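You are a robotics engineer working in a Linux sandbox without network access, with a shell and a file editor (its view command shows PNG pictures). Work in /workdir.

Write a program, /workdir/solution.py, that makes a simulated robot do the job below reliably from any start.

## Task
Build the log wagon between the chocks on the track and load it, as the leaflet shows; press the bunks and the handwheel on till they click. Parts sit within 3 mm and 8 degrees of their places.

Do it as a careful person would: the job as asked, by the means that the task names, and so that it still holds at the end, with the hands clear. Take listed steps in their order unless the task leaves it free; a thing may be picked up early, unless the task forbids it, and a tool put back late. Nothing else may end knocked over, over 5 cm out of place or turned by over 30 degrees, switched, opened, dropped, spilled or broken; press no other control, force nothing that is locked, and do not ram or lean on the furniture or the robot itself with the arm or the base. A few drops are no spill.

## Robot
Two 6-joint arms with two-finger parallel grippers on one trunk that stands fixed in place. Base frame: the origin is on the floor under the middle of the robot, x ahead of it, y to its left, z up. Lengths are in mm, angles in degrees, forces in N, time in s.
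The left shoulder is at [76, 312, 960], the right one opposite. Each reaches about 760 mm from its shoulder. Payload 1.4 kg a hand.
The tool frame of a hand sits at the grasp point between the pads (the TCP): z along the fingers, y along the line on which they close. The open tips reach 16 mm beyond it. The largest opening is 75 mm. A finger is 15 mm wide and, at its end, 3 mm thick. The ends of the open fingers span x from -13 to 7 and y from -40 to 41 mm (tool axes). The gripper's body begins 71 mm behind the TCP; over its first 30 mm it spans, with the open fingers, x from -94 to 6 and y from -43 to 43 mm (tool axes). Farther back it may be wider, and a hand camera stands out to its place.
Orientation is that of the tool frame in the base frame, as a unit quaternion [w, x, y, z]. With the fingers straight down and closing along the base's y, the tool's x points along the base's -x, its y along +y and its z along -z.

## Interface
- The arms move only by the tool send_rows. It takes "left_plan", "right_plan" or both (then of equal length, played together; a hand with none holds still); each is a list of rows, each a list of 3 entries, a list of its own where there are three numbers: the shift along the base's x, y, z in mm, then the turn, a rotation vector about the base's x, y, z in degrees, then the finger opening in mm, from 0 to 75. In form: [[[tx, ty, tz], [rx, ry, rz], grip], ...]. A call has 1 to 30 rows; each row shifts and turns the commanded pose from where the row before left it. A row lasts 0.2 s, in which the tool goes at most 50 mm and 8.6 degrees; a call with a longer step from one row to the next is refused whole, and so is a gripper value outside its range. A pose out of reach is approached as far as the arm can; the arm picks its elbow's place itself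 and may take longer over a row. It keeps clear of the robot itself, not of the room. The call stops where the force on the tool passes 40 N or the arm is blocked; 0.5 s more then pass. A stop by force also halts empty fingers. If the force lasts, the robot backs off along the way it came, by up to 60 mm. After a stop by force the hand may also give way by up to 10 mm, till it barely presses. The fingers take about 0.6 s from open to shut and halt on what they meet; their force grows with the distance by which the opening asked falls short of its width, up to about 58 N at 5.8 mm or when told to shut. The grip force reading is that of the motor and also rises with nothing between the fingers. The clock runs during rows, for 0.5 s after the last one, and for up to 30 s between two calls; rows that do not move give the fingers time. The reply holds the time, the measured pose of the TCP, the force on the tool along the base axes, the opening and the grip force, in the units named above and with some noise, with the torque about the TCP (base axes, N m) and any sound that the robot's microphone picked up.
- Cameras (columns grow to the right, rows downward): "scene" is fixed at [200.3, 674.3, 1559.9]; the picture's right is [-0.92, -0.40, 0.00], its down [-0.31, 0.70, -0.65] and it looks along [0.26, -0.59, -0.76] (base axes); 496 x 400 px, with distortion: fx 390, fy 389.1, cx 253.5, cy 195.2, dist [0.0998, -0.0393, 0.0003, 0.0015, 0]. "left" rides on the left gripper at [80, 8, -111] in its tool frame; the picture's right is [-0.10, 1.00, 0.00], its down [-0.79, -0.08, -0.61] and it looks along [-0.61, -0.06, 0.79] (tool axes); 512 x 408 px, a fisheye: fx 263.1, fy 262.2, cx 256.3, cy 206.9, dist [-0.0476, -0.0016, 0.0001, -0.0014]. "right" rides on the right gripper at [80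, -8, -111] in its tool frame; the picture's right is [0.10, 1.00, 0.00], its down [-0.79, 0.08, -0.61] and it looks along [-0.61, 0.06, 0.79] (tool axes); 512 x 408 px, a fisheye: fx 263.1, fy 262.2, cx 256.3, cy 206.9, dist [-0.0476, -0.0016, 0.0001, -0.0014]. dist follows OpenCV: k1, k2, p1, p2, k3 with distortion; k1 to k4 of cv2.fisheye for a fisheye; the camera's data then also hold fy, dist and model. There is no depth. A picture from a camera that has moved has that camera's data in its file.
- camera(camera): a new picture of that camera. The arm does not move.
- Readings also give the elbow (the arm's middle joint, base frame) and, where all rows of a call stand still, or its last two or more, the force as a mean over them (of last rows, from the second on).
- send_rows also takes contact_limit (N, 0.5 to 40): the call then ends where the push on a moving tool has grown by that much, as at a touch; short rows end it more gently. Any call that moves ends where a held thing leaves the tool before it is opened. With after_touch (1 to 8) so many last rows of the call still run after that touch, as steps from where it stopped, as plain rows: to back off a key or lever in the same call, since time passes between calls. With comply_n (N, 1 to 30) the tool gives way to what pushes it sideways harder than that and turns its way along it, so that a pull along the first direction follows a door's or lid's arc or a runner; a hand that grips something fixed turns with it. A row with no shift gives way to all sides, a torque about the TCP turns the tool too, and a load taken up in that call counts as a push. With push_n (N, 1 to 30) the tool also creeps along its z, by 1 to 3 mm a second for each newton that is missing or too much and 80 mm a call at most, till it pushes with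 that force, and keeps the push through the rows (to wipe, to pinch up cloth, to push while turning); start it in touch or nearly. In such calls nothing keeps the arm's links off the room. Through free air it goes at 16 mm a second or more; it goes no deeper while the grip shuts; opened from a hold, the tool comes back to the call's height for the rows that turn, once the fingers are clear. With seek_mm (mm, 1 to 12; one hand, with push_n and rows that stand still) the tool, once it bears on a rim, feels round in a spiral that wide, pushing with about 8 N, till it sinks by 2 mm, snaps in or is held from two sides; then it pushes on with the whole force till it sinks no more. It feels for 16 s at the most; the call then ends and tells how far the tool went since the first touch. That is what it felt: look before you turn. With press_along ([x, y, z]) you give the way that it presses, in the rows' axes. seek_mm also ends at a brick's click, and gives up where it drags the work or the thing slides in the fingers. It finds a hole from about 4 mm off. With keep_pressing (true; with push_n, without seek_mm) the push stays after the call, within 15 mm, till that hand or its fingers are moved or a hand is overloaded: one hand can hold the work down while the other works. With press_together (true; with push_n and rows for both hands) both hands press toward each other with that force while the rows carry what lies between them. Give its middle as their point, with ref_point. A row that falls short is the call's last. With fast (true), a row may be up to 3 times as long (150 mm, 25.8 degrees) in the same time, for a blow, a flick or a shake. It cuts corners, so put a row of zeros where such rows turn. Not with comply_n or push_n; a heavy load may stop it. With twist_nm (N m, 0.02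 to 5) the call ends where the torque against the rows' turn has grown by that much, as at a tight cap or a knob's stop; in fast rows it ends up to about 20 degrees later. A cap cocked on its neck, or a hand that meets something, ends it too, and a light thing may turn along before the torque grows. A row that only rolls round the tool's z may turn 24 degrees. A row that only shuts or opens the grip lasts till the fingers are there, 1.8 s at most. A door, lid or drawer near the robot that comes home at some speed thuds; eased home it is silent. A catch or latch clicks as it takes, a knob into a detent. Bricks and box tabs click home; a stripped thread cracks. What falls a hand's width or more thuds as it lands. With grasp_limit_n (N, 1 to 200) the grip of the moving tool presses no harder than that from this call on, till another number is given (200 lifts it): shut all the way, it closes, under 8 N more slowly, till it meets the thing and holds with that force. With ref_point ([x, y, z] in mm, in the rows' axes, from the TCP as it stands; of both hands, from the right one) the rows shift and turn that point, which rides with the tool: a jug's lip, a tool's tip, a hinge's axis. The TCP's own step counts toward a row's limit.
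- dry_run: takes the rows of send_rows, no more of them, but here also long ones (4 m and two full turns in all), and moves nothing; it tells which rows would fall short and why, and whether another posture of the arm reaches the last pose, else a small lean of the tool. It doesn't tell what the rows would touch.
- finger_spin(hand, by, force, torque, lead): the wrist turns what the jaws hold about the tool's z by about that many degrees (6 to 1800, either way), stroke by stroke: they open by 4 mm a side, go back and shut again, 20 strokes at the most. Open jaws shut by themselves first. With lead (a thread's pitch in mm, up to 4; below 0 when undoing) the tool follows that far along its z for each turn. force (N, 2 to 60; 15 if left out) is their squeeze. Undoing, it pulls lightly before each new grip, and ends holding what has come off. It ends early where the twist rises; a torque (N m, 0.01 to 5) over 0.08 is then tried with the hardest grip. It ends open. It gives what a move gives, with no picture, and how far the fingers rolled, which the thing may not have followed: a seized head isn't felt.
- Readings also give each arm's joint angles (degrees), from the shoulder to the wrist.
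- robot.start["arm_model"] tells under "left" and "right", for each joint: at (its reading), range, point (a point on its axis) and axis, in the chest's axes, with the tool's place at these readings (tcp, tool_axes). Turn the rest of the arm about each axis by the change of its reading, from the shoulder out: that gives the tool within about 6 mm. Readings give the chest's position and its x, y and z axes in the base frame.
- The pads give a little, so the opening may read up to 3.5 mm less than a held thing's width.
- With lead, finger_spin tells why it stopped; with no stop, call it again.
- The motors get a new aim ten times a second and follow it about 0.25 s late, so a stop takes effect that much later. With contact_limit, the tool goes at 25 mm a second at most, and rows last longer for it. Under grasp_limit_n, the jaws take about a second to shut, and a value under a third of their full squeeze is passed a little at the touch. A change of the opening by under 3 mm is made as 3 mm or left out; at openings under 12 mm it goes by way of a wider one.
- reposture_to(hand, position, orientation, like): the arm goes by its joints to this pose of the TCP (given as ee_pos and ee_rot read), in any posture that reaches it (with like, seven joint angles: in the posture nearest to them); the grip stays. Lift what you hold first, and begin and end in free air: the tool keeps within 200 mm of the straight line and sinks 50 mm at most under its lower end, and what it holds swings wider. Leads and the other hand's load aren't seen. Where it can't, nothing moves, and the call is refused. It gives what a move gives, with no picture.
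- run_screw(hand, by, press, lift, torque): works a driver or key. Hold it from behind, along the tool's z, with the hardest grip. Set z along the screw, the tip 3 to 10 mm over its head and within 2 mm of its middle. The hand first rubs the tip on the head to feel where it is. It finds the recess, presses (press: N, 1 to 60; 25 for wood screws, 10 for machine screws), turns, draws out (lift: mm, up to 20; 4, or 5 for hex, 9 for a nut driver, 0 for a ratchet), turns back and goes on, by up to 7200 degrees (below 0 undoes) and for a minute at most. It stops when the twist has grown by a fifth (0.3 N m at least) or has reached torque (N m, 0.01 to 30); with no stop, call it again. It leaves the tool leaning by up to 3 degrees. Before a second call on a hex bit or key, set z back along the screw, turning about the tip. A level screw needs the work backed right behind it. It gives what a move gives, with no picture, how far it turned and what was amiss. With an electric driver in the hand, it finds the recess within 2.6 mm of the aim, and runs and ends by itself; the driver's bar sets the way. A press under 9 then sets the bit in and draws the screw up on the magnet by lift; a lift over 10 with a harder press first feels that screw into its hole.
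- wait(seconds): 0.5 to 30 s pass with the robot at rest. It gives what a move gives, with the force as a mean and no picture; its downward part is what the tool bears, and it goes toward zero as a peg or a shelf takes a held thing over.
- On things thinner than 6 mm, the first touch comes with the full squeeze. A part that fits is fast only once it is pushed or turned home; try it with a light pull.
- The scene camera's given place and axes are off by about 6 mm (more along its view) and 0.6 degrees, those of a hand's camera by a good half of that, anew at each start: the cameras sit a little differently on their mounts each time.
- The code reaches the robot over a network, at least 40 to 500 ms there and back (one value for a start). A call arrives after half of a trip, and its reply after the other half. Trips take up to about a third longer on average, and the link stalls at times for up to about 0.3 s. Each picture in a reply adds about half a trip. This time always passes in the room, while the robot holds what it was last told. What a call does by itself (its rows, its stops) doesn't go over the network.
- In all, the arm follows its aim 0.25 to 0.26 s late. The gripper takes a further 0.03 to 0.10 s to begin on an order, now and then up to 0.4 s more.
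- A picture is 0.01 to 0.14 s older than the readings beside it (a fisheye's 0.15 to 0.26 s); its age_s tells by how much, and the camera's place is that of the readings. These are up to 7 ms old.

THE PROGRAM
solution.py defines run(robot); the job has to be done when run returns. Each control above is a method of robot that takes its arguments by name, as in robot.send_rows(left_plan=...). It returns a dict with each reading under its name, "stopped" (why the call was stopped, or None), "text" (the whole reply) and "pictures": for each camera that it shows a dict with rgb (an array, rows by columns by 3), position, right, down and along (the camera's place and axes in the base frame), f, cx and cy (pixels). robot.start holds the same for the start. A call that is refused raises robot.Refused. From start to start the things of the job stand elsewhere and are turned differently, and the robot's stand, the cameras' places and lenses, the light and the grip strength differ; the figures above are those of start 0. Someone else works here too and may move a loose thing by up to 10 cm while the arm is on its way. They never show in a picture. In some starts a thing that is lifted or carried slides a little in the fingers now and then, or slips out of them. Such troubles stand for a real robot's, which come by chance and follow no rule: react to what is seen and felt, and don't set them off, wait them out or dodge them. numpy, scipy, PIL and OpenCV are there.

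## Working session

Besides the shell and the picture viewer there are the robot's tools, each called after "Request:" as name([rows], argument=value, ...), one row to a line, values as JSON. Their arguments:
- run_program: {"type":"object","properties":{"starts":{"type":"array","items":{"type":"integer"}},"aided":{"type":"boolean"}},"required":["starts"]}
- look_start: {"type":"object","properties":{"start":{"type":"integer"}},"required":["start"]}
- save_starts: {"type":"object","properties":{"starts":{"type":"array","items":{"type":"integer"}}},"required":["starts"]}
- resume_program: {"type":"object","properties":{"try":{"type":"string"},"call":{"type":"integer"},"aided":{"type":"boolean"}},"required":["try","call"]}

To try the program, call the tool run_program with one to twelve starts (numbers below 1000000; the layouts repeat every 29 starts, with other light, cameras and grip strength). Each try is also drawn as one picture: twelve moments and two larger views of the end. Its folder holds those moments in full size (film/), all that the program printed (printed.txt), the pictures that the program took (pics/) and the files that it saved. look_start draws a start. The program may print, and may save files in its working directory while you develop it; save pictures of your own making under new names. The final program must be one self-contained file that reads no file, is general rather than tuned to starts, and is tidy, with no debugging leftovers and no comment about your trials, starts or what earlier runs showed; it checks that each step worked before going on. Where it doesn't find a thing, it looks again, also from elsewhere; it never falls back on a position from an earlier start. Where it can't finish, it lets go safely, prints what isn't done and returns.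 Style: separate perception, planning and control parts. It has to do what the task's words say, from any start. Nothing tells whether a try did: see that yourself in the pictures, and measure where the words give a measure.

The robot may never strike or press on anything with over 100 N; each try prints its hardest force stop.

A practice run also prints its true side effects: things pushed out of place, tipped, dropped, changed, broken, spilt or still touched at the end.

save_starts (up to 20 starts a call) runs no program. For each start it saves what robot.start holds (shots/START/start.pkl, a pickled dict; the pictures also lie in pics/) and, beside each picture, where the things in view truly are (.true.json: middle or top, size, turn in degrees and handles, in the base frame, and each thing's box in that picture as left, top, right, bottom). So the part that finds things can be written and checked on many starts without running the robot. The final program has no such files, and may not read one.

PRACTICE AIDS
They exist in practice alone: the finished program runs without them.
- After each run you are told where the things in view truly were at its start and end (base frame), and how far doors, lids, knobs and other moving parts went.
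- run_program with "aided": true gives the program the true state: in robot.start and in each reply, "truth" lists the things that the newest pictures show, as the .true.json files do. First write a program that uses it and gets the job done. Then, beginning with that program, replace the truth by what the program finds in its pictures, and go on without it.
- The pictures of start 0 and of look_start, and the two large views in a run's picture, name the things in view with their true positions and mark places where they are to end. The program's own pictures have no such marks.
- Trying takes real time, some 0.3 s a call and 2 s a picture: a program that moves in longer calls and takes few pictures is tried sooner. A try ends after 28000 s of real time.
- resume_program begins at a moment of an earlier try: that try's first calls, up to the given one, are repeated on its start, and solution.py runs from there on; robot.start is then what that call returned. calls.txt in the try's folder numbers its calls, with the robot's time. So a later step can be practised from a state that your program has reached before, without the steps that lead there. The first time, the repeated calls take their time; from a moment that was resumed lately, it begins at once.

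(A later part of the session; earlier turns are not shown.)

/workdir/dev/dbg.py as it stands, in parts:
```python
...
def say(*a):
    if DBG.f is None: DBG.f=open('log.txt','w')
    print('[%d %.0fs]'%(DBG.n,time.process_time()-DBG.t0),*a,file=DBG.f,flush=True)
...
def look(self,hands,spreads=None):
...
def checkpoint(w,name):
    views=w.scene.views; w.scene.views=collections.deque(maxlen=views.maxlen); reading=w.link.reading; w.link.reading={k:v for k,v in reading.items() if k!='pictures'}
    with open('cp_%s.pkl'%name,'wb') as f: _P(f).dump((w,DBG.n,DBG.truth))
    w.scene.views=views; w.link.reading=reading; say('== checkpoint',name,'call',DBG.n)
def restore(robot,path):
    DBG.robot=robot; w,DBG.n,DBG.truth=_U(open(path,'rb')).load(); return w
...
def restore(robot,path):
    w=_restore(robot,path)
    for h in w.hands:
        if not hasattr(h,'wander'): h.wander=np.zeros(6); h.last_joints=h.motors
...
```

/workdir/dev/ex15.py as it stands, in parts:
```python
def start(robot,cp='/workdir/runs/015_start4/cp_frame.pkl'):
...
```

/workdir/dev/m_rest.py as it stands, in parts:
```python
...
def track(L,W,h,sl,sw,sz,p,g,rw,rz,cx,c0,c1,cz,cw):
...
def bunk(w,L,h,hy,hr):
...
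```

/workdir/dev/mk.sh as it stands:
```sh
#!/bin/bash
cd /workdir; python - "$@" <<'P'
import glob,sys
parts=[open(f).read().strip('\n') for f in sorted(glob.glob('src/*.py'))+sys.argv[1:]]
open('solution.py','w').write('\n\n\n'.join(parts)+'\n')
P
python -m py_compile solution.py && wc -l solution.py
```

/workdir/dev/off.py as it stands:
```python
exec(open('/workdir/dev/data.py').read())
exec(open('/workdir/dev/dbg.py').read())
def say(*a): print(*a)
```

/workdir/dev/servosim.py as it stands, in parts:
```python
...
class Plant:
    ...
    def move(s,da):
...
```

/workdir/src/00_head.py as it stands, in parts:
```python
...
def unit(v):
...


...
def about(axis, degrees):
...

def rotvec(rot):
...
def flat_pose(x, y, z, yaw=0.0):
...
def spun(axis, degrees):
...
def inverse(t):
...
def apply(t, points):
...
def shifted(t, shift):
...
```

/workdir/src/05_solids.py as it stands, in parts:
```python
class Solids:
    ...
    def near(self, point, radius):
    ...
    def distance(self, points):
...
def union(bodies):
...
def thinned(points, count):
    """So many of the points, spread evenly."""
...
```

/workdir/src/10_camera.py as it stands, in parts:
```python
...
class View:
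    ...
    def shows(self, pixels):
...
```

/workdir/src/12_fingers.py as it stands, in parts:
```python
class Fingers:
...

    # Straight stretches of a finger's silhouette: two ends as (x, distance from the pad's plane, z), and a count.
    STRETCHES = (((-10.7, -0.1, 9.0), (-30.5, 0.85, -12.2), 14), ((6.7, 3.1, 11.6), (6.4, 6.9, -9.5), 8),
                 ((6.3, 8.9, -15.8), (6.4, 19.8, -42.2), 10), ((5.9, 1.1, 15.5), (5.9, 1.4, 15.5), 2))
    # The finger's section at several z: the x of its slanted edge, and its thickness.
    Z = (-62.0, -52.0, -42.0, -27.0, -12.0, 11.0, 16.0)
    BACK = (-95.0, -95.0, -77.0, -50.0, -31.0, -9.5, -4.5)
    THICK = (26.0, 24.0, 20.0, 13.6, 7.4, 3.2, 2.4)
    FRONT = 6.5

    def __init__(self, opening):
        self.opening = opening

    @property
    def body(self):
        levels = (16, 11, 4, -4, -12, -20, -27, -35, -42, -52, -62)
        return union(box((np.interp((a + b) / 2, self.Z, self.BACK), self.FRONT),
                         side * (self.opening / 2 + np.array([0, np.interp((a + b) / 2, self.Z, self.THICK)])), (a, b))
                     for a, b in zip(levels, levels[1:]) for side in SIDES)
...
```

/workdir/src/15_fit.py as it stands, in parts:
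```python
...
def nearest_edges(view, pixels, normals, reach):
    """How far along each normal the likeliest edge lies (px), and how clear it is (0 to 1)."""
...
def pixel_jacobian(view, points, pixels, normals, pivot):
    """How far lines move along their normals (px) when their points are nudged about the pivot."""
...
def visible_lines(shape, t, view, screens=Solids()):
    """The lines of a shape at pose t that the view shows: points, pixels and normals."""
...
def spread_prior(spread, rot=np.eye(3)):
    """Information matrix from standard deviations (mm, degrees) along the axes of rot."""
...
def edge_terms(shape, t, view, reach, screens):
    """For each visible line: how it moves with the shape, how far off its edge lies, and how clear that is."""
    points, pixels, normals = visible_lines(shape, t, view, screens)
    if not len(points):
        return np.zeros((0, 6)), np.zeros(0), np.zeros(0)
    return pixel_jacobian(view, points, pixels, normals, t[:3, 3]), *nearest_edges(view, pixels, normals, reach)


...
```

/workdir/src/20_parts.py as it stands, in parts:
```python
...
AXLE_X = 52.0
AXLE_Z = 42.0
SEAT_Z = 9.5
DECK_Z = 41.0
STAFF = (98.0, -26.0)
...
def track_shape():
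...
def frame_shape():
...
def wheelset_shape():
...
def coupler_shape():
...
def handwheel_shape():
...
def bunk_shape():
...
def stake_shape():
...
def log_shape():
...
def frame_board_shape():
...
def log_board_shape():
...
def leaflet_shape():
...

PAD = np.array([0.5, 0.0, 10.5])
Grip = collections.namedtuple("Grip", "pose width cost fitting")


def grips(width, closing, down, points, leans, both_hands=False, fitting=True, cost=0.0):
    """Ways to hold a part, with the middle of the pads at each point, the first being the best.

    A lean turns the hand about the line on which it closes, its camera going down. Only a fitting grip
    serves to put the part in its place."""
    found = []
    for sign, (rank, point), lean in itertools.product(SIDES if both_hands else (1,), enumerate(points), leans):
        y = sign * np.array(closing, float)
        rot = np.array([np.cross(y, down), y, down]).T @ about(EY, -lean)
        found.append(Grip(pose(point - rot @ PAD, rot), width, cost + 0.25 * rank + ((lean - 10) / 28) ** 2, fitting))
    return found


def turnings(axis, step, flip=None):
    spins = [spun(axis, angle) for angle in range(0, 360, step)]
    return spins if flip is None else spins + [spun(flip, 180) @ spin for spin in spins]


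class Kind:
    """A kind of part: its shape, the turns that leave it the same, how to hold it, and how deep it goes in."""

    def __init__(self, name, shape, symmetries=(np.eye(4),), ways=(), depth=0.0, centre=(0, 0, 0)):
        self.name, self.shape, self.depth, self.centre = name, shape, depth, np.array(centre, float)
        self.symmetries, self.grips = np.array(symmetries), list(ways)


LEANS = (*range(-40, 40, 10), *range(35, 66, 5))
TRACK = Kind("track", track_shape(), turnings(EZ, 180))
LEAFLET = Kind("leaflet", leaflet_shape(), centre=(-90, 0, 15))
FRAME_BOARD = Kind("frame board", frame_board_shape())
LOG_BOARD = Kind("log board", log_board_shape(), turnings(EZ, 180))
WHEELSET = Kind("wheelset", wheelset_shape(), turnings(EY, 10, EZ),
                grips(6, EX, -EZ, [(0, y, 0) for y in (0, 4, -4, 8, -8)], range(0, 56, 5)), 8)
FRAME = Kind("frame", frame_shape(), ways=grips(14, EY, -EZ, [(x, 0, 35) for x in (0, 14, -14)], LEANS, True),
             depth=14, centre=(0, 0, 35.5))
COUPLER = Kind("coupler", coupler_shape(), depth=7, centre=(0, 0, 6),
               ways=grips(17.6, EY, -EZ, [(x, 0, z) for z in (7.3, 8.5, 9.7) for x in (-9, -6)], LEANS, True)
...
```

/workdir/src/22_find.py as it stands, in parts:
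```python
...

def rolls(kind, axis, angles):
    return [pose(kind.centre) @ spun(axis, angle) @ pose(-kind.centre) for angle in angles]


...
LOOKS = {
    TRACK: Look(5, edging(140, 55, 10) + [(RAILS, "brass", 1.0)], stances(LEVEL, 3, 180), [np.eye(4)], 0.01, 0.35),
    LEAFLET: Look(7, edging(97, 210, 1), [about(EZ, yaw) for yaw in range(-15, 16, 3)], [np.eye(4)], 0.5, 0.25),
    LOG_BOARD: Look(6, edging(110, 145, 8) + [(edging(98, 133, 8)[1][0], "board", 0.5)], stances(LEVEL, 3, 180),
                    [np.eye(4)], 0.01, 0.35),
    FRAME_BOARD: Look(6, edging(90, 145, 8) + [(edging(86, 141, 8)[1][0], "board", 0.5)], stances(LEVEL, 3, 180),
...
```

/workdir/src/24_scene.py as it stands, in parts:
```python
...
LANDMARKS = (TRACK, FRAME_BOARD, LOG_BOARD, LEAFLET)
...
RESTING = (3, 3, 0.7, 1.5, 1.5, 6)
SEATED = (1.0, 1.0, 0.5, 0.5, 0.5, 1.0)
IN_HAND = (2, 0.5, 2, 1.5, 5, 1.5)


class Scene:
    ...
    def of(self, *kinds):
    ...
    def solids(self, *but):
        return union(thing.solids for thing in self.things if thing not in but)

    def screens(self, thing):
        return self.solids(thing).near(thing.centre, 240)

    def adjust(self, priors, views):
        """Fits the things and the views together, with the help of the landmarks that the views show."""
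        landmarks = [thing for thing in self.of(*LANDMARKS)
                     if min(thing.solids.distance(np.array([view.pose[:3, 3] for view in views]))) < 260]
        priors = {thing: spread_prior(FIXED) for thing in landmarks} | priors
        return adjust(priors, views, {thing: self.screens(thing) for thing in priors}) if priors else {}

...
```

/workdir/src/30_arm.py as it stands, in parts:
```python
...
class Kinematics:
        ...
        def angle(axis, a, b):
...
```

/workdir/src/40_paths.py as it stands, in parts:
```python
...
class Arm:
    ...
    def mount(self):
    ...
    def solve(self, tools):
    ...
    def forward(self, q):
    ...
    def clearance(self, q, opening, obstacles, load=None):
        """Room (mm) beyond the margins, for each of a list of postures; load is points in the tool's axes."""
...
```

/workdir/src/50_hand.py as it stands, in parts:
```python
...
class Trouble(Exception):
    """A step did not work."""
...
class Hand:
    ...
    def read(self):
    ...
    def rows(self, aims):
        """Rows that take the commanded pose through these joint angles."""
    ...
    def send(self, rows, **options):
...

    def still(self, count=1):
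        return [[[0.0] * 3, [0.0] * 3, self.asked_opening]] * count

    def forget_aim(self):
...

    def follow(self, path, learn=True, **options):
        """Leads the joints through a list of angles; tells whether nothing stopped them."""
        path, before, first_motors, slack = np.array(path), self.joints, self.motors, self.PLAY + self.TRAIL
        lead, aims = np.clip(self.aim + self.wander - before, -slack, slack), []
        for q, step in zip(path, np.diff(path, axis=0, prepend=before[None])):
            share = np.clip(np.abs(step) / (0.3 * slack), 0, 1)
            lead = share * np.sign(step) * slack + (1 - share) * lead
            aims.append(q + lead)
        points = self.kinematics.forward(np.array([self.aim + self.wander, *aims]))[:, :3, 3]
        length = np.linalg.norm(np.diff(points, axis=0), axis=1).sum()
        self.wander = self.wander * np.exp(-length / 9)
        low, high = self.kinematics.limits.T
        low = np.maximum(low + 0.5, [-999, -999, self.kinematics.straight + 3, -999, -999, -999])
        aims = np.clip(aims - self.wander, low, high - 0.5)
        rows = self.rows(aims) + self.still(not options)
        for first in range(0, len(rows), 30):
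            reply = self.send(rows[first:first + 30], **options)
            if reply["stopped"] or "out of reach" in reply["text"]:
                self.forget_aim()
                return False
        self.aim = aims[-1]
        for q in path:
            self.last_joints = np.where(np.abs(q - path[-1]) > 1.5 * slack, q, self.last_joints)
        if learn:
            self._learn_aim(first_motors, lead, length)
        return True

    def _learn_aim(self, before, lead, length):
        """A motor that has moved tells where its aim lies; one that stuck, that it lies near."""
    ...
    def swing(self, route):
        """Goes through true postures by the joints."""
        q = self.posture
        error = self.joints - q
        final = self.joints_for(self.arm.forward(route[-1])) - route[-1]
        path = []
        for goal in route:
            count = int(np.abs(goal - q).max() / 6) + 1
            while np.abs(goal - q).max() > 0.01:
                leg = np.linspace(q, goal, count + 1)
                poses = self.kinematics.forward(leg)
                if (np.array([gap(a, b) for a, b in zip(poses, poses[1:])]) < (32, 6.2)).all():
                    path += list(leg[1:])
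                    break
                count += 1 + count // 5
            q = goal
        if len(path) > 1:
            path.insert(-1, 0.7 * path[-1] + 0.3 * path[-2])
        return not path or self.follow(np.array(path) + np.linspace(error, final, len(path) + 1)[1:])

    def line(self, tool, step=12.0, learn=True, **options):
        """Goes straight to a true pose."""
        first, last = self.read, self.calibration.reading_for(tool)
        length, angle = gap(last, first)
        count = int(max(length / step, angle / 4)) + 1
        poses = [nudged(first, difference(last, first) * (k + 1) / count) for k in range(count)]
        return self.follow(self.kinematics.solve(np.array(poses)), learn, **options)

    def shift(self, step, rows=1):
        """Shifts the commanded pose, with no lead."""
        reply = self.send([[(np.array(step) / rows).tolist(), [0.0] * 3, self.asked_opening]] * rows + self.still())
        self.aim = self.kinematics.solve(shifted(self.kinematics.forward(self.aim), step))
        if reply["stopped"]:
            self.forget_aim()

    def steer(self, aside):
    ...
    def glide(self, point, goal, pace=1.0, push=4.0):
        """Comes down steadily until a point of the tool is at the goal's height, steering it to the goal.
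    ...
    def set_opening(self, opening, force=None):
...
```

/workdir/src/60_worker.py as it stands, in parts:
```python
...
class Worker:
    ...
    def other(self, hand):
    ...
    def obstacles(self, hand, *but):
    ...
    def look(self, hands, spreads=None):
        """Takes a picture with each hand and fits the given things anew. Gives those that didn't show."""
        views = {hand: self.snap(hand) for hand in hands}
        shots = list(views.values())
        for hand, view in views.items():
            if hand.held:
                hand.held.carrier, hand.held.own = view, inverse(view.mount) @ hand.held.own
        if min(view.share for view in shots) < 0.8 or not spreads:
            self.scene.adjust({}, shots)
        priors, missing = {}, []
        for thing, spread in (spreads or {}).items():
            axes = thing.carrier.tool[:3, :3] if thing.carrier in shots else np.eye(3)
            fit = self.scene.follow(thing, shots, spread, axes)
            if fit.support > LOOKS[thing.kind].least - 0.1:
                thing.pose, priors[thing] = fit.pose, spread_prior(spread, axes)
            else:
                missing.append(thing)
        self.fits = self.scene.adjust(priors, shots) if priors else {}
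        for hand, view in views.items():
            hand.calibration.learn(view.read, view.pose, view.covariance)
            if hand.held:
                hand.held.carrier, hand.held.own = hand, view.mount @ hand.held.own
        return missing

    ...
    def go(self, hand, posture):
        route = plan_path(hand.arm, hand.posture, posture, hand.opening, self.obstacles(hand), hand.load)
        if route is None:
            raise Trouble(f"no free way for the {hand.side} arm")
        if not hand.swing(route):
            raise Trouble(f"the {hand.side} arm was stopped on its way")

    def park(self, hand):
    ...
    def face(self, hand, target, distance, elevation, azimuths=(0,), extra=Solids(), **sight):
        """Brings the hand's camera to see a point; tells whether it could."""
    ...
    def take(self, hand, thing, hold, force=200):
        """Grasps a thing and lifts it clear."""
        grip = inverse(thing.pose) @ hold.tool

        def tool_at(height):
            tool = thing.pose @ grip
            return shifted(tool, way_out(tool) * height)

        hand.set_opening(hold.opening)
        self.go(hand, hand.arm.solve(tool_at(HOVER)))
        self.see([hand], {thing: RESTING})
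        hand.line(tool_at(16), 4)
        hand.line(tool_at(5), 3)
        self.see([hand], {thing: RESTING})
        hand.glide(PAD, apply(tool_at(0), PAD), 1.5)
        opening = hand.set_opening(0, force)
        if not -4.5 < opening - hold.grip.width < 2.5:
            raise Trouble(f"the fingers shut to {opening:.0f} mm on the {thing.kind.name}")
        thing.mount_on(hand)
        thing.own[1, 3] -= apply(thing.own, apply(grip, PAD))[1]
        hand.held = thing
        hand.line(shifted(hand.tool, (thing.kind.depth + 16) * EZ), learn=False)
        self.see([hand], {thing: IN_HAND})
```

```bash
cd /workdir; cp -r src /workdir/dev/src_bak1; python - <<'P'
import re
def sub(path, a, b, n=1):
    s=open(path).read(); assert a in s, (path,a); open(path,'w').write(s.replace(a,b,n))
sub('src/15_fit.py','''    return pixel_jacobian(view, points, pixels, normals, t[:3, 3]), *nearest_edges(view, pixels, normals, reach)
''','''    jac = pixel_jacobian(view, points, pixels, normals, t[:3, 3])
    if np.ptp(shape.hull, axis=0).max() < 100:  # the size of a small thing in a picture doesn't tell how far it is
        sight = unit(points.mean(0) - view.pose[:3, 3])
        jac -= np.outer(jac[:, :3] @ sight, np.r_[sight, np.cross(points.mean(0) - t[:3, 3], sight)])
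    return jac, *nearest_edges(view, pixels, normals, reach)
''')
sub('src/12_fingers.py','''    FRONT = 6.5
''','''    FRONT = 6.5
    hull = np.c_[BACK, THICK, Z]
''')
sub('src/15_fit.py',"if np.ptp(shape.hull, axis=0).max() < 100:","if not isinstance(shape, Fingers) and np.ptp(shape.hull, axis=0).max() < 100:")
sub('src/12_fingers.py','''    hull = np.c_[BACK, THICK, Z]
''','')
s=open('src/20_parts.py').read()
i=s.index('PAD = np.array')
s=s[:i]+'''PAD = np.array([0.5, 0.0, 10.5])
Grip = collections.namedtuple("Grip", "pose width cost fitting")
Rest = collections.namedtuple("Rest", "released settled")


def grips(width, closing, down, points, leans, both_hands=False, fitting=True, cost=0.0, back=0.0):
    """Ways to hold a part, with the middle of the pads at each point or a little back from it; the first is the best.

    A lean turns the hand about the line on which it closes, its camera going down. Only a fitting grip
    serves to put the part in its place."""
    found = []
    for sign, (rank, point), lean in itertools.product(SIDES if both_hands else (1,), enumerate(points), leans):
        y = sign * np.array(closing, float)
        rot = np.array([np.cross(y, down), y, down]).T @ about(EY, -lean)
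        found.append(Grip(pose(point - rot @ (PAD + back * EZ), rot), width,
                          cost + 0.25 * rank + ((lean - 10) / 28) ** 2, fitting))
    return found


def turnings(axis, step, flip=None):
    spins = [spun(axis, angle) for angle in range(0, 360, step)]
    return spins if flip is None else spins + [spun(flip, 180) @ spin for spin in spins]


class Kind:
    """A kind of part: its shape, the turns that leave it the same, how to hold it, and how deep it goes in."""

    def __init__(self, name, shape, symmetries=(np.eye(4),), ways=(), depth=0.0, centre=(0, 0, 0), axis=None, rolls=None):
        self.name, self.shape, self.depth, self.centre, self.axis = name, shape, depth, np.array(centre, float), axis
        self.symmetries, self.grips = np.array(symmetries), list(ways)
        self.radius = np.linalg.norm(shape.hull - self.centre, axis=1).max()
        self.rests = [Rest(self.lying(np.eye(3)), self.lying(np.eye(3)))]
        for settled, side in itertools.product((0, 90, -90), SIDES) if rolls is not None else ():
            self.rests.append(Rest(self.lying(about(rolls, settled + 32 * side), 3), self.lying(about(rolls, settled))))

    def lying(self, rot, height=0.0):
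        """The pose in which it has its middle over the origin and its lowest point at a height."""
        return pose((*-(rot @ self.centre)[:2], height - (self.shape.hull @ rot[2]).min()), rot)

    def nearest(self, t, goal):
        """Of the poses that look like t, the one that is turned least from the goal."""
        alike = t @ self.symmetries
        best = alike[(alike[:, :3, :3] * goal[:3, :3]).sum((1, 2)).argmax()]
        if self.axis is None:
            return best
        return best @ spun(self.axis, np.degrees(rotvec(best[:3, :3].T @ goal[:3, :3]) @ self.axis))


LEANS = (*range(-40, 40, 10), *range(35, 66, 5))
TRACK = Kind("track", track_shape(), turnings(EZ, 180))
LEAFLET = Kind("leaflet", leaflet_shape(), centre=(-90, 0, 15))
FRAME_BOARD = Kind("frame board", frame_board_shape())
LOG_BOARD = Kind("log board", log_board_shape(), turnings(EZ, 180))
WHEELSET = Kind("wheelset", wheelset_shape(), turnings(EY, 10, EZ),
                grips(6, EX, -EZ, [(0, y, 0) for y in (0, 4, -4, 8, -8)], range(0, 56, 5)), 8, axis=EY)
FRAME = Kind("frame", frame_shape(), ways=grips(14, EY, -EZ, [(x, 0, 35) for x in (0, 14, -14)], LEANS, True),
             depth=14, centre=(0, 0, 35.5))
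COUPLER = Kind("coupler", coupler_shape(), depth=7, centre=(0, 0, 6), rolls=EX,
               ways=grips(17.6, EY, -EZ, [(x, 0, z) for z in (7.3, 8.5, 9.7) for x in (-9, -6)], LEANS, True)
               + grips(39.4, EX, -EZ, [(0, 2.5, z) for z in (7.5, 9.7)], LEANS, True, fitting=False, cost=1.0))
BUNK = Kind("bunk", bunk_shape(), turnings(EZ, 180), depth=8, centre=(0, 0, 7), rolls=EY,
            ways=grips(18, EX, -EZ, [(0, y, z) for y in (0, 12, -12) for z in (8.5, 10.5)], LEANS)
            + grips(14, EZ, EX, [(x, y, 7) for x in (-5, -2) for y in (0, 22, -22)], LEANS[2:7], True, False, 1.0)
            + grips(18, EX, EZ, [(0, y, z) for z in (2.5, 5) for y in (0, 22, -22)], LEANS[2:7], False, False, 1.0))
HANDWHEEL = Kind("handwheel", handwheel_shape(), turnings(EZ, 10),
                 grips(26, EY, -EZ, [(0, 0, 9.5), (0, 0, 11)], LEANS), 9, (0, 0, 6.5), EZ)
STAKE = Kind("stake", stake_shape(), turnings(EZ, 10), grips(7.8, EY, -EZ, [(0, 0, 46), (0, 0, 53)], LEANS), 9, (0, 0, 30), EZ)
LOG = Kind("log", log_shape(), turnings(EX, 10, EZ),
           grips(30, EY, -EZ, [(x, 0, z) for x in (0, 14, -14) for z in (0.5, 2.5)], range(-30, 51, 10)), 10, axis=EX)


class Thing:
    """A thing in the room. One that sits on another goes along with it."""

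    def __init__(self, kind, t, carrier=None):
        self.kind, self.carrier, self.measured = kind, carrier, False
        self.pose = t

    @property
    def pose(self):
        return self.own if self.carrier is None else self.carrier.pose @ self.own

    @pose.setter
    def pose(self, t):
        self.own = t if self.carrier is None else inverse(self.carrier.pose) @ t

    @property
    def centre(self):
        return apply(self.pose, self.kind.centre)

    @property
    def solids(self):
        return self.kind.shape.body.at(self.pose)

    def mount_on(self, carrier):
        t = self.pose
        self.carrier = carrier
        self.pose = t

    def rides_on(self, other):
        return self is other or isinstance(self.carrier, Thing) and self.carrier.rides_on(other)


class Place:
    """Where a part belongs, on the part in the place below. Its way there is straight down, or slants at first."""

    def __init__(self, name, kind, below, own, slant=(0, 0, 0), entry=20.0):
        self.name, self.kind, self.below, self.own, self.part = name, kind, below, own, None
        self.slant, self.entry = np.array(slant, float), kind.depth + entry

    def over(self, height=0.0):
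        aside = self.slant * np.clip(height - self.kind.depth, 0, 22)
        return self.below.part.pose @ pose(height * EZ + aside) @ self.own

    def miss(self, part):
        """How far a part is from the place: a shift in the place's axes, and an angle."""
        t = self.kind.nearest(inverse(self.over()) @ part.pose, np.eye(4))
        return t[:3, 3], gap(t, np.eye(4))[1]


def wagon_places(track):
    """The places of the leaflet's steps, in their order; x runs along the track to the right, y away from the robot."""
    ground = Place("track", TRACK, None, track.pose)
    ground.part, ends = track, {"left": -1, "right": 1}
    wheelsets = [Place(f"{end} wheelset", WHEELSET, ground, pose((s * AXLE_X, 0, AXLE_Z))) for end, s in ends.items()]
    frame = Place("frame", FRAME, ground, pose((0, 0, AXLE_Z - SEAT_Z)))
    couplers = [Place(f"{end} coupler", COUPLER, frame, flat_pose(s * 125.3, 0, 22, 90 - 90 * s), (0.25 * s, 0, 0))
                for end, s in ends.items()]
    bunks = [Place(f"{end} bunk", BUNK, frame, pose((s * AXLE_X, 0, DECK_Z))) for end, s in ends.items()]
    handwheel = Place("handwheel", HANDWHEEL, frame, pose((*STAFF, 62)))
    stakes = [Place(f"{row} stake of the {bunk.name}", STAKE, bunk, pose((0, 35 * s, 5)))
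              for row, s in (("far", 1), ("near", -1)) for bunk in bunks[::-1]]
    logs = [Place(f"{row} log", LOG, frame, pose((0, 15.4 * s, 70)), (0, -0.35 * s, 0), 48) for row, s in (("far", 1), ("near", -1))]
    logs.append(Place("top log", LOG, frame, pose((0, 0, 96))))
    return [*wheelsets, frame, *couplers, *bunks, handwheel, *stakes, *logs]
'''
open('src/20_parts.py','w').write(s)
sub('src/22_find.py','def rolls(kind','def rolled(kind')
s=open('src/22_find.py').read(); s=s.replace('*rolls(','*rolled(').replace(' rolls(',' rolled('); open('src/22_find.py','w').write(s)
sub('src/24_scene.py','''IN_HAND = (2, 0.5, 2, 1.5, 5, 1.5)
''','''IN_HAND = (2, 0.5, 2, 1.5, 5, 1.5)
KEPT = (0.4, 0.3, 0.4, 0.4, 0.6, 0.4)
''')
sub('src/24_scene.py','''        return union(thing.solids for thing in self.things if thing not in but)

    def screens(self, thing):
        return self.solids(thing).near(thing.centre, 240)
''','''        """The solids of all things but these and what rides on them."""
        return union(thing.solids for thing in self.things if not any(thing.rides_on(other) for other in but))

    def screens(self, thing):
        return union(other.solids for other in self.things if other is not thing).near(thing.centre, 240)

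    def witnesses(self, thing, views):
        """How many of the views show a fair part of a thing."""
        return sum(len(visible_lines(thing.kind.shape, thing.pose, view, self.screens(thing))[0]) > 15 for view in views)
''')
P
cat > src/42_grasps.py <<'E'
# ======================================================================================================
# Planning: grasps, and the way of a part to its place
# ======================================================================================================

HOVER = 28.0
DETOUR = 5.0
TIP = np.array([1.0, 0.0, 16.0])
Site = collections.namedtuple("Site", "pose obstacles gap")
Hold = collections.namedtuple("Hold", "cost grip tool opening")
Transfer = collections.namedtuple("Transfer", "cost arm take put stage", defaults=[None])


def way_out(tool):
    """The way in which open fingers leave a part: as nearly upward as their pads allow."""
    return unit(EZ - tool[:3, 1] * tool[2, 1])


def stretch_cost(arm, tools):
    """What it costs to have the tool at each pose and a little above it; infinite out of reach."""
    low, high = (arm.solve(pose(height * EZ) @ tools) for height in (0, 18))
    spare = np.minimum(arm.spare(low), arm.spare(high))
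    inward = np.maximum(low[:, 0] - 45, 0)
    return np.where((spare > -2) & (inward < 22), (np.maximum(16 - spare, 0) / 9) ** 2 + (inward / 12) ** 2, np.inf)


class Holds:
    """All ways for one arm to hold a part at a site; their room is worked out only when it is asked for.

    The tool's poses that have been tried in vain cost more."""

    def __init__(self, arm, kind, site, ways, tried=()):
        self.arm, self.kind, self.site, self.ways = arm, kind, site, ways
        self.tools = site.pose @ kind.symmetries @ np.array([grip.pose for grip in ways])[:, None]
        self.costs = np.full(self.tools.shape[:2], np.inf)
        upright = self.tools[..., 2, 2] < -0.3
        if upright.any():
            roll = np.degrees(np.arcsin(np.abs(self.tools[upright][:, 2, 1])))
            self.costs[upright] = stretch_cost(arm, self.tools[upright]) + (roll / 22) ** 2
        for tool in tried:
            self.costs += 3 * np.exp(-(((self.tools - tool) / [0.3, 0.3, 0.3, 25]) ** 2).sum((2, 3)))
        self.least = self.costs.min(1)
        self.obstacles = site.obstacles + kind.shape.body.at(site.pose)
        self.known = {}

    def best(self, k):
        """The best hold with the k-th grip, or None."""
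        if k not in self.known:
            self.known[k] = self._search(k)
        return self.known[k]

    def _search(self, k):
        order = np.argsort(self.costs[k])[:16]
        order = order[np.isfinite(self.costs[k, order])]
        grip, found = self.ways[k], None
        if not len(order):
            return None
        for play in {self.site.gap, min(self.site.gap, 3.5), 2.0}:
            opening, tools = max(min(grip.width + 2 * play, 75), 12.5), self.tools[k, order]
            costs = self.costs[k, order] + 0.3 * (self.site.gap - play) + (play < 3)
            if found is not None and costs.min() > found.cost:
                continue
            rooms = self.arm.clearance(self.arm.solve(tools), opening, self.obstacles)
            costs += (np.maximum(2.5 - rooms, 0) / 2) ** 2
            for j in np.argsort(costs):
                if rooms[j] < 0 or found is not None and costs[j] > found.cost:
                    continue
                way = [shifted(tools[j], way_out(tools[j]) * height) for height in (7, 15, HOVER)]
                if self.arm.clearance(self.arm.solve(np.array(way)), opening, self.obstacles).min() >= 0:
                    found = Hold(costs[j], grip, tools[j], opening)
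        return found


def pairings(takes, puts, fitting):
    """The least that each grip of each arm can cost at two sites, as (cost, grip's number, holds, holds)."""
    return [(cost, k, take, put) for take in takes for put in puts if take.arm is put.arm
            for k, cost in enumerate(take.least + put.least + [grip.cost for grip in take.ways])
            if cost < np.inf and (take.ways[k].fitting or not fitting)]


def best_transfer(options, limit=np.inf):
    """The cheapest of the pairings that has room at both sites, or None."""
    best = None
    for least, k, takes, puts in sorted(options, key=lambda option: option[0]):
        if least >= limit:
            break
        if puts.best(k) and takes.best(k):
            cost = takes.ways[k].cost + takes.best(k).cost + puts.best(k).cost
            if cost < limit:
                best, limit = Transfer(cost, takes.arm, takes.best(k), puts.best(k)), cost
    return best


def stages(kind, spots, obstacles):
    """Ways to set a part down on the mat at one of the spots, clear of the obstacles."""
    sweep = {HANDWHEEL: 1, STAKE: 0, COUPLER: 360}.get(kind, 180)
    for spot, rest, yaw in itertools.product(spots, kind.rests, range(0, sweep, 30)):
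        released, settled = (flat_pose(*spot, MAT_Z, yaw) @ t for t in rest)
        if obstacles.distance(apply(settled, kind.shape.skin)).min() > 14:
            yield Rest(released, settled)


class Route:
    """Plans how a part gets from where it lies to its place: at once, or by way of the mat."""

    def __init__(self, arms, fitters, part, goal, scene, tried):
        self.arms, self.part, self.kind, self.goal, self.scene, self.tried = arms, part, part.kind, goal, scene, tried
        self.obstacles = scene.room + scene.solids(part)
        self.takes, self.puts = self.holds(arms, part.pose, 8), self.holds(fitters, goal, 4)

    def holds(self, arms, t, play):
        return [Holds(arm, self.kind, Site(t, self.obstacles, play), self.kind.grips, self.tried) for arm in arms]

    def stages(self, topple):
        found = stages(self.kind, self.scene.free_spots(self.part), self.scene.solids(self.part))
        return [stage for stage in found if topple or np.array_equal(*stage)]

    def direct(self, limit=np.inf):
        return best_transfer(pairings(self.takes, self.puts, True), limit)

    def staged(self, limit=np.inf):
        """The first transfer of the best way by the mat, with the cost of both."""
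        options, best = [], None
        for stage in self.stages(False) if limit > 0 and self.can_take() else ():
            holds = self.holds(self.arms, stage.settled, 6)
            legs = pairings(self.takes, holds, False), pairings(holds, self.puts, True)
            if all(legs):
                options.append(([min(option[0] for option in leg) for leg in legs], legs, stage))
        for least, legs, stage in sorted(options, key=lambda option: sum(option[0]))[:24]:
            first = sum(least) < limit and best_transfer(legs[0], limit - least[1])
            second = first and best_transfer(legs[1], limit - first.cost)
            if second:
                best = first._replace(cost=first.cost + second.cost, stage=stage)
                limit = best.cost - 0.5
        return best

    def can_take(self):
        return any(takes.best(k) for takes in self.takes for k in np.argsort(takes.least))

    def nearer(self):
        """A transfer to the mat that leaves the part more upright, or else just in the open."""
        options = []
        for stage in self.stages(True) if self.can_take() else ():
            leg = pairings(self.takes, self.holds(self.arms, stage.released, 3), False)
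            if leg:
                options.append((min(option[0] for option in leg) + 12 * (1 - stage.settled[2, 2]), leg, stage))
        for _, leg, stage in sorted(options, key=lambda option: option[0])[:40]:
            first = best_transfer(leg)
            if first:
                return first._replace(stage=stage)
        return None


def plan_release(arm, part, width, t, obstacles, tried=()):
    """How an arm can have the part that it holds at a pose and let go of it there, or None."""
    return Holds(arm, part.kind, Site(t, obstacles, 4), [Grip(inverse(part.own), width, 0.0, True)], tried).best(0)


def plan_touch(arm, point, obstacles):
    """The tool's pose in which the shut fingertips stand on a point, as upright as can be; or None."""
    bearing = np.degrees(np.arctan2(*(point - arm.base)[1::-1]))
    angles = np.array(list(itertools.product(range(-90, 91, 15), range(-20, 51, 10), range(-30, 31, 15))))
    rots = [about(EZ, bearing + yaw) @ about(EY, -lean) @ about(EX, roll) @ DOWN for yaw, lean, roll in angles]
    tools = np.array([pose(point - rot @ TIP + 5.5 * abs(rot[2, 0]) * EZ, rot) for rot in rots])
    costs = stretch_cost(arm, tools) + ((angles / (90, 25, 20)) ** 2).sum(1)
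    for k in np.argsort(costs)[:120]:
        way = arm.solve(np.array([shifted(tools[k], height * EZ) for height in (4, 12, HOVER)]))
        if costs[k] < np.inf and arm.clearance(way, 0, obstacles).min() > 2:
            return tools[k]
    return None
E
python - <<'P'
def sub(path, a, b, n=1):
    s=open(path).read(); assert a in s, (path,a); open(path,'w').write(s.replace(a,b,n))
p='/workdir/src/50_hand.py'
sub(p,'''        """Leads the joints through a list of angles; tells whether nothing stopped them."""''','''        """Leads the joints through a list of angles."""''')
sub(p,'def follow(self, path, learn=True, **options):','def follow(self, path, learn=True):')
sub(p,'rows = self.rows(aims) + self.still(not options)','rows = self.rows(aims) + self.still()')
sub(p,'''            reply = self.send(rows[first:first + 30], **options)
            if reply["stopped"] or "out of reach" in reply["text"]:
                self.forget_aim()
                return False
''','''            self.move(rows[first:first + 30])
''')
sub(p,'''            self._learn_aim(first_motors, lead, length)
        return True
''','''            self._learn_aim(first_motors, lead, length)
''')
sub(p,'''    def still(self, count=1):''','''    def move(self, rows):
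        reply = self.send(rows)
        if reply["stopped"] or "out of reach" in reply["text"]:
            self.forget_aim()
            raise Trouble(f"the {self.side} arm was stopped: {reply['stopped'] or 'out of reach'}")

    def still(self, count=1):''')
sub(p,'''        return not path or self.follow(np.array(path) + np.linspace(error, final, len(path) + 1)[1:])''','''        if path:
            self.follow(np.array(path) + np.linspace(error, final, len(path) + 1)[1:])''')
sub(p,'def line(self, tool, step=12.0, learn=True, **options):','def line(self, tool, step=12.0, learn=True):')
sub(p,'return self.follow(self.kinematics.solve(np.array(poses)), learn, **options)','self.follow(self.kinematics.solve(np.array(poses)), learn)')
sub(p,'''    def shift(self, step, rows=1):
        """Shifts the commanded pose, with no lead."""
        reply = self.send([[(np.array(step) / rows).tolist(), [0.0] * 3, self.asked_opening]] * rows + self.still())
        self.aim = self.kinematics.solve(shifted(self.kinematics.forward(self.aim), step))
        if reply["stopped"]:
            self.forget_aim()
''','''    def shift(self, step):
        """Shifts the commanded pose, with no lead."""
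        self.move([[np.array(step).tolist(), [0.0] * 3, self.asked_opening]] + self.still())
        self.aim = self.kinematics.solve(shifted(self.kinematics.forward(self.aim), step))

    def press(self, force, **options):
        """Presses straight down; tells whether something clicked."""
        reply = self.send(self.still(3 if "seek_mm" in options else 12), push_n=force, press_along=[0, 0, -1], **options)
        self.forget_aim()
        return any(sound in reply["text"].partition("heard:")[2].partition("\\n")[0] for sound in ("snap", "click"))
''')
p='/workdir/src/60_worker.py'
sub(p,'''        if not hand.swing(route):
            raise Trouble(f"the {hand.side} arm was stopped on its way")
''','''        hand.swing(route)
''')
sub(p,'''            fit = self.scene.follow(thing, shots, spread, axes)
            if fit.support > LOOKS[thing.kind].least - 0.1:
                thing.pose, priors[thing] = fit.pose, spread_prior(spread, axes)
            else:
                missing.append(thing)
''','''            one_eyed = self.scene.witnesses(thing, shots) < 2
            for spread in [KEPT] * (spread is IN_HAND and one_eyed and thing.measured) + [spread]:
                fit = self.scene.follow(thing, shots, spread, axes)
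                if fit.support > LOOKS[thing.kind].least - 0.1 * (spread is not KEPT):
                    thing.pose, priors[thing] = fit.pose, spread_prior(spread, axes)
                    thing.measured = spread is KEPT or not one_eyed
                    break
            else:
                missing.append(thing)
''')
sub(p,"        hand.held = thing\n","        hand.held, thing.measured = thing, False\n")
p='/workdir/src/24_scene.py'
sub(p,'''    def adjust(self, priors, views):''','''    def free_spots(self, part, count=7):
        """Spots of bare mat before the track, well apart from all things but this one."""
        x, y = self.of(TRACK)[0].pose[:2, 3]
        spots = np.array([(x + a, y + b, MAT_Z) for a in range(-200, -89, 10) for b in range(-160, 161, 10)], float)
        room = self.solids(part).distance(spots)
        spots = spots[room > min(0.6 * room.max(), 0.5 * part.kind.radius + 35)]
        return [spots.mean(0)[:2], *thinned(spots, count - 1)[:, :2]]

    def adjust(self, priors, views):''')
P
cat > src/62_place.py <<'E'
# ======================================================================================================
# Control: putting a part in its place
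# ======================================================================================================

class Fitting:
    """Puts the part that a hand holds in a place, while the other hand watches."""

    OFFSETS = ((0, 0), (0, 0), (0.9, 0), (-0.9, 0), (0, 0.9), (0, -0.9))

    def __init__(self, worker, hand, place):
        self.worker, self.scene, self.hand, self.place = worker, worker.scene, hand, place
        self.part, self.helper, self.eyes = hand.held, worker.other(hand), [hand]
        self.depth, self.hold = place.kind.depth, None

    def run(self):
        self.bring()
        for offset in self.OFFSETS:
            self.align(np.r_[offset, 0])
            if self.enter(np.r_[offset, 0]):
                break
            self.hand.line(self.tool_at(self.depth + 16), 4, learn=False)
        else:
            raise Trouble(f"the {self.place.name} does not go in")
        self.worker.let_go(self.hand, self.hold.opening, self.place.below.part)
        self.worker.see(self.eyes, {self.part: RESTING} | self.bearers())

    def tool_at(self, height):
        return self.place.over(height) @ inverse(self.part.own)

    def bearers(self):
        """The parts under the place, with how far each may have moved."""
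        return {thing: SEATED for thing in self.scene.things
                if self.place.below.part.rides_on(thing) and thing.kind not in LANDMARKS}

    def see(self):
        self.worker.see(self.eyes, {self.part: IN_HAND} | self.bearers())

    def bring(self):
        """Carries the part to above its place, and brings the other camera to where it sees the work."""
        hand, part, goal = self.hand, self.part, self.place.over()
        self.hold = plan_release(hand.arm, part, hand.opening + 1.5, goal, self.scene.room + self.scene.solids(part))
        if self.hold is None:
            raise Trouble(f"the {self.place.name} can't be put in with this grip")
        part.own = inverse(self.hold.tool) @ goal
        self.worker.go(hand, hand.arm.solve(self.tool_at(self.place.entry)))
        working = union(hand.arm.solids(hand.arm.solve(self.tool_at(height)), hand.opening + 16)
                        for height in (0, self.place.entry + 12))
        point = self.place.over(self.depth + 8)[:3, 3]
        own_sight = unit(point - apply(self.hold.tool, hand.arm.mount[:3, 3]))
        if self.worker.face(self.helper, point, 190, 35, range(-60, 61, 20), working + part.solids,
                            screens=working + self.scene.solids(part).near(point, 200), across=own_sight):
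            self.eyes.append(self.helper)
        self.see()

    def align(self, offset):
        """Brings the part to just above where it enters, by what the cameras see."""
        hand = self.hand
        for attempt in range(4):
            if attempt or self.place.entry > self.depth + 20:
                hand.line(self.tool_at(self.depth + 17), 4)
            hand.line(self.tool_at(self.depth + 8), 2.5)
            self.see()
            for height in (4.5, 1.5):
                goal = shifted(self.place.over(self.depth + height), offset)
                hand.glide(self.part.own[:3, 3], goal[:3, 3])
            if np.linalg.norm((self.part.pose - goal)[:2, 3]) < 0.8 and gap(self.part.pose, goal)[1] < 1.5:
                break

    def lower(self, height, offset):
        """Lets the part down to a height, or till it is held up; gives the height at which it shows."""
        self.hand.glide(self.part.own[:3, 3], self.place.over(height)[:3, 3] + offset, 0.9, 3)
        self.see()
        return self.place.miss(self.part)[0][2]

    def enter(self, offset):
        """Lets the part down into its place; tells whether it went in."""
        if self.lower(self.depth - 4, offset) > self.depth - 2:
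            return False
        return self.lower(0, np.zeros(3)) < 0.5 * self.depth


class Pressing(Fitting):
    """Puts in a part that has to be pressed till it clicks."""

    def enter(self, offset):
        self.lower(self.depth - 4, offset)
        if np.linalg.norm(self.place.miss(self.part)[0][:2]) > 2.5:
            return False
        return self.press()

    def press(self):
        return self.hand.press(25, seek_mm=3) or self.hand.press(30)


class SteadiedPressing(Pressing):
    """Presses a part on beyond the wheels, while the other hand keeps the wagon from tipping."""

    def press(self):
        helper, point = self.helper, apply(self.place.below.part.pose, (-22, 0, DECK_Z))
        watching = helper.posture
        self.worker.touch(helper, point)
        try:
            helper.press(25, keep_pressing=True)
            return super().press()
        finally:
            helper.line(shifted(helper.tool, HOVER * EZ), 6, learn=False)
            self.worker.go(helper, watching)
E
cat >> src/60_worker.py <<'E'

    def let_go(self, hand, opening, carrier=None):
        hand.held.mount_on(carrier)
        hand.held = None
        hand.set_opening(opening, 200)
        hand.line(shifted(hand.tool, way_out(hand.tool) * HOVER), 6, learn=False)

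    def set_down(self, hand, stage):
        """Sets the held part down on the mat."""
        part = hand.held
        hold = plan_release(hand.arm, part, hand.opening + 1.5, stage.released, self.scene.room + self.scene.solids(part))
        if hold is None:
            raise Trouble(f"the {part.kind.name} can't be set down with this grip")
        part.own = inverse(hold.tool) @ stage.released
        self.go(hand, hand.arm.solve(shifted(hold.tool, 24 * EZ)))
        self.see([hand], {part: IN_HAND})
        hand.line(shifted(stage.released, 6 * EZ) @ inverse(part.own), 3)
        self.see([hand], {part: IN_HAND})
        hand.glide(apply(part.own, part.kind.centre), apply(stage.released, part.kind.centre) - 0.5 * EZ, 1.3, 3)
        self.let_go(hand, hold.opening)
        part.pose = shifted(stage.settled, (part.centre - apply(stage.settled, part.kind.centre)) * [1, 1, 0])
        self.see([hand], {part: RESTING})

    def touch(self, hand, point):
        """Stands the shut fingertips on a point."""
        tool = plan_touch(hand.arm, point, self.obstacles(hand))
        if tool is None:
            raise Trouble(f"the {hand.side} fingertips can't get there")
        hand.set_opening(0, 200)
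        self.go(hand, hand.arm.solve(shifted(tool, HOVER * EZ)))
        self.look([hand])
        hand.line(shifted(tool, 6 * EZ), 3)
        hand.glide(TIP, apply(tool, TIP) - EZ, 1.5, 3)
E
cat > src/70_job.py <<'E'
FITTINGS = {BUNK: Pressing, HANDWHEEL: SteadiedPressing}


class Job(Worker):
    """Fills the wagon's places one after the other."""

    def loose(self, kind):
        return [thing for thing in self.scene.of(kind) if not any(place.part is thing for place in self.places)]

    def plan(self, place):
        """The part to move next for a place, and how."""
        arms = [hand.arm for hand in self.hands]
        fitters = [self.right.arm] if place.kind is HANDWHEEL else arms
        routes = [Route(arms, fitters, part, place.over(), self.scene, self.tried) for part in self.loose(place.kind)]
        best, limit = None, np.inf
        for route in routes:
            transfer = route.direct(limit)
            if transfer:
                best, limit = (route.part, transfer), transfer.cost
        limit -= DETOUR
        for route in routes:
            transfer = route.staged(limit)
            if transfer:
                best, limit = (route.part, transfer), transfer.cost - 2
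        for route in routes if best is None else ():
            transfer = route.nearer()
            if transfer:
                return route.part, transfer
        return best

    def step(self, place):
        part, transfer = self.plan(place)
        hand = self.left if transfer.arm is self.left.arm else self.right
        self.park(self.other(hand))
        self.take(hand, part, transfer.take)
        if transfer.stage:
            self.set_down(hand, transfer.stage)
        else:
            FITTINGS.get(place.kind, Fitting)(self, hand, place).run()
            place.part = part
E
cat >> dev/dbg.py <<'E'
_plan=Job.plan
def plan(self,place):
    t0=time.process_time(); r=_plan(self,place)
    if r is None: say('PLAN',place.name,'NONE','%.1fs'%(time.process_time()-t0)); return r
    part,tr=r; say('PLAN',place.name,part.centre,tr.arm.side,'cost %.1f'%tr.cost,'take',tr.take.tool[:3,2],'%.0f'%tr.take.opening,'put',tr.put.tool[:3,2],'%.0f'%tr.put.opening,'stage',tr.stage and tr.stage.settled[:3,3],'%.1fs'%(time.process_time()-t0)); return r
Job.plan=plan
def traced(cls,name,show):
    f=getattr(cls,name)
    def g(self,*a,**k):
        r=f(self,*a,**k); say('  ',name,*show(self,r,*a)); return r
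    setattr(cls,name,g)
def _miss(f): m=f.place.miss(f.part); return m[0],'%.1f'%m[1]
traced(Fitting,'align',lambda s,r,*a:_miss(s)); traced(Fitting,'lower',lambda s,r,*a:(a[0],*_miss(s),s.hand.force))
traced(Fitting,'run',lambda s,r,*a:('RESULT',s.place.name,*_miss(s)))
traced(Hand,'press',lambda s,r,*a:(s.side,a,r,s.force)); traced(Worker,'take',lambda s,r,*a:('opening',a[0].opening))
E
cat > /tmp/main.py <<'E'
def run(robot):
    w=start(robot,'/workdir/runs/031_start4/cp_c0.pkl'); S=w.scene; w.__class__=Job; w.tried=[]
    for t in S.things: t.measured=False
    T=S.of(TRACK)[0]; goal=flat_pose(0,0,0,-90)
    riders=[(t,t.pose) for t in S.things if t.carrier is T]; T.pose=TRACK.nearest(T.pose,goal)
    for t,p in riders: t.pose=p
    w.places=wagon_places(T)
    for p in w.places[:5]:
        p.part=min(S.of(p.kind),key=lambda t:np.linalg.norm(p.miss(t)[0])); say(p.name,p.miss(p.part))
    try:
        for k,p in enumerate(w.places):
            while p.part is None: w.step(p); checkpoint(w,'%d%s'%(k,'' if p.part else 's'))
    except Exception: say(traceback.format_exc())
E
sed -i 's/^NAMES=.*$//' dev/dbg.py; dev/mk.sh dev/dbg.py dev/ex15.py /tmp/main.py; cat dev/load.py; grep -n "checkpoint" runs/031_start4/log.txt; tail -3 runs/031_start4/calls.txt | cut -c1-200
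```

```text
2317 solution.py
import glob,pickle,json,time,sys,os
for _f in sorted(glob.glob('/workdir/src/*.py')): exec(compile(open(_f).read(),_f,'exec'))
np.set_printoptions(precision=2, suppress=True, linewidth=200)
40:[301 10s] == checkpoint c180 call 301
78:[371 18s] == checkpoint c0 call 371
369 546.0 s send_rows
370 546.2 s camera
371 546.5 s camera
```

```bash
cd /workdir; cat > /tmp/t1.py <<'E'
exec(open('/workdir/dev/off.py').read())
w=restore(None,'/workdir/runs/031_start4/cp_c0.pkl'); S=w.scene; w.__class__=Job; w.tried=[]
for b in w.scene.of(BUNK):
    if b.pose[2,2]<0: b.pose=b.pose@pose((0,0,14),about(EY,180))
T=S.of(TRACK)[0]; goal=flat_pose(0,0,0,-90)
riders=[(t,t.pose) for t in S.things if t.carrier is T]; T.pose=TRACK.nearest(T.pose,goal)
for t,p in riders: t.pose=p
w.places=wagon_places(T)
for p in w.places[:5]:
    p.part=min(S.of(p.kind),key=lambda t:np.linalg.norm(p.miss(t)[0])); say(p.name,p.miss(p.part))
for p in w.places[5:]:
    for _ in range(3):
        part,tr=w.plan(p)
        if tr.stage: part.pose=tr.stage.settled
        else: part.pose=p.over(); part.mount_on(p.below.part); p.part=part; break
    if p.kind is HANDWHEEL:
        t=plan_touch(w.left.arm,apply(p.below.part.pose,(-22,0,41)),S.room+S.solids()+w.right.arm.solids(w.right.arm.solve(tr.put.tool),25)); print(t)
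E
python /tmp/t1.py
```

```text
Traceback (most recent call last):
  File "/tmp/t1.py", line 2, in <module>
    w=restore(None,'/workdir/runs/031_start4/cp_c0.pkl'); S=w.scene; w.__class__=Job; w.tried=[]
  File "<string>", line 65, in restore
  File "<string>", line 59, in restore
  File "<string>", line 53, in persistent_load
KeyError: 'Builder'
```

```bash
cd /workdir; echo "Builder=Job" >> dev/dbg.py; python /tmp/t1.py
```

```text
left wheelset (array([-0.72,  0.58, -0.61]), np.float64(2.161216354856775))
right wheelset (array([-0.2 ,  0.49,  0.41]), np.float64(1.054630149003114))
frame (array([-0.28,  0.58,  0.17]), np.float64(0.2883585064031541))
left coupler (array([ 0.74,  0.22, -1.46]), np.float64(2.116525696551211))
right coupler (array([-3.94,  0.39,  4.29]), np.float64(1.7758214760372597))
PLAN left bunk [ 257.92 -232.35  757.03] right cost 1.5 take [-0.17 -0.05 -0.98] 34 put [-0.15  0.09 -0.98] 30 stage [262.19 107.   742.  ] 3.2s
PLAN left bunk [262.19 107.   749.  ] left cost 0.1 take [ 0.  0. -1.] 34 put [-0. -0. -1.] 26 stage None 0.1s
PLAN right bunk [ 299.19 -294.64  755.14] right cost 0.8 take [ 0.15  0.23 -0.96] 34 put [ 0.17 -0.   -0.99] 26 stage None 0.0s
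PLAN handwheel [614.01 329.46 748.46] left cost 0.8 take [ 0.43 -0.06 -0.9 ] 42 put [-0.09 -0.49 -0.87] 38 stage [322.19 -23.   742.  ] 0.3s
PLAN handwheel [322.19 -23.   748.5 ] right cost 0.0 take [ 0.13 -0.11 -0.98] 42 put [ 0.15  0.09 -0.99] 34 stage None 0.1s
[[ -0.93  -0.32  -0.16 426.43]
 [ -0.32   0.95  -0.06 120.6 ]
 [  0.17   0.    -0.98 831.76]
 [  0.     0.     0.     1.  ]]
PLAN far stake of the right bunk [368.93 311.95 783.74] left cost 0.0 take [ 0.14  0.12 -0.98] 24 put [ 0.15  0.09 -0.99] 16 stage None 0.2s
PLAN far stake of the left bunk [332.03 315.3  783.98] left cost 0.0 take [ 0.15 -0.09 -0.98] 24 put [ 0.15  0.09 -0.99] 16 stage None 0.1s
PLAN near stake of the right bunk [295.22 318.64 784.01] left cost 0.0 take [ 0.06 -0.17 -0.98] 24 put [ 0.15  0.09 -0.99] 16 stage None 0.1s
PLAN near stake of the left bunk [258.1  322.53 782.18] left cost 0.0 take [ 0.05 -0.13 -0.99] 24 put [ 0.15  0.09 -0.99] 16 stage None 0.1s
PLAN far log [ 380.71 -174.87  764.77] right cost 0.4 take [-0.01  0.34 -0.94] 46 put [ 0.16  0.34 -0.93] 38 stage None 0.2s
PLAN near log [ 436.89 -173.2   764.61] right cost 6.0 take [ 0.  0. -1.] 46 put [ 0.64  0.   -0.77] 38 stage None 7.7s
PLAN top log [ 493.18 -171.61  764.5 ] right cost 0.5 take [-0.02  0.5  -0.86] 46 put [-0.01  0.5  -0.87] 38 stage None 0.2s
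```

```bash
cd /workdir; tail -8 runs/031_start4/log.txt | cut -c1-200; dev/mk.sh dev/dbg.py dev/ex15.py /tmp/main.py
```

```text
[367 18s] rel [ 0.51  1.26  6.23  1.65 -1.37 -0.29] frame [-0.31  0.55 -0.67 -0.02  0.67  0.16]
[367 18s] before release [ 0.51  1.26  6.23  1.65 -1.37 -0.29]
[371 18s]   look 370 left share 0.97 innov [-0.27  0.06 -1.11  0.14  0.07 -0.02] doubt 0.23
[371 18s]   look 371 right share 0.93 innov [ 0.08  0.04 -0.03  0.   -0.01  0.01] doubt 0.33
[371 18s]       coupler 0.60/86 0.37/129 own moved [-4.45 -0.87 -1.94 -2.57 -0.13  0.05] at [423.69 -24.   800.8 ]
[371 18s]       frame 0.82/287 0.69/665 own moved [ 0.08 -0.06  0.02 -0.09 -0.09  0.05] at [422.77  97.31 774.26]
[371 18s] RESULT coupler [-3.94  0.39  4.29 -0.92 -1.5  -0.21] [121.36   0.39  26.29]
[371 18s] == checkpoint c0 call 371
2318 solution.py
```

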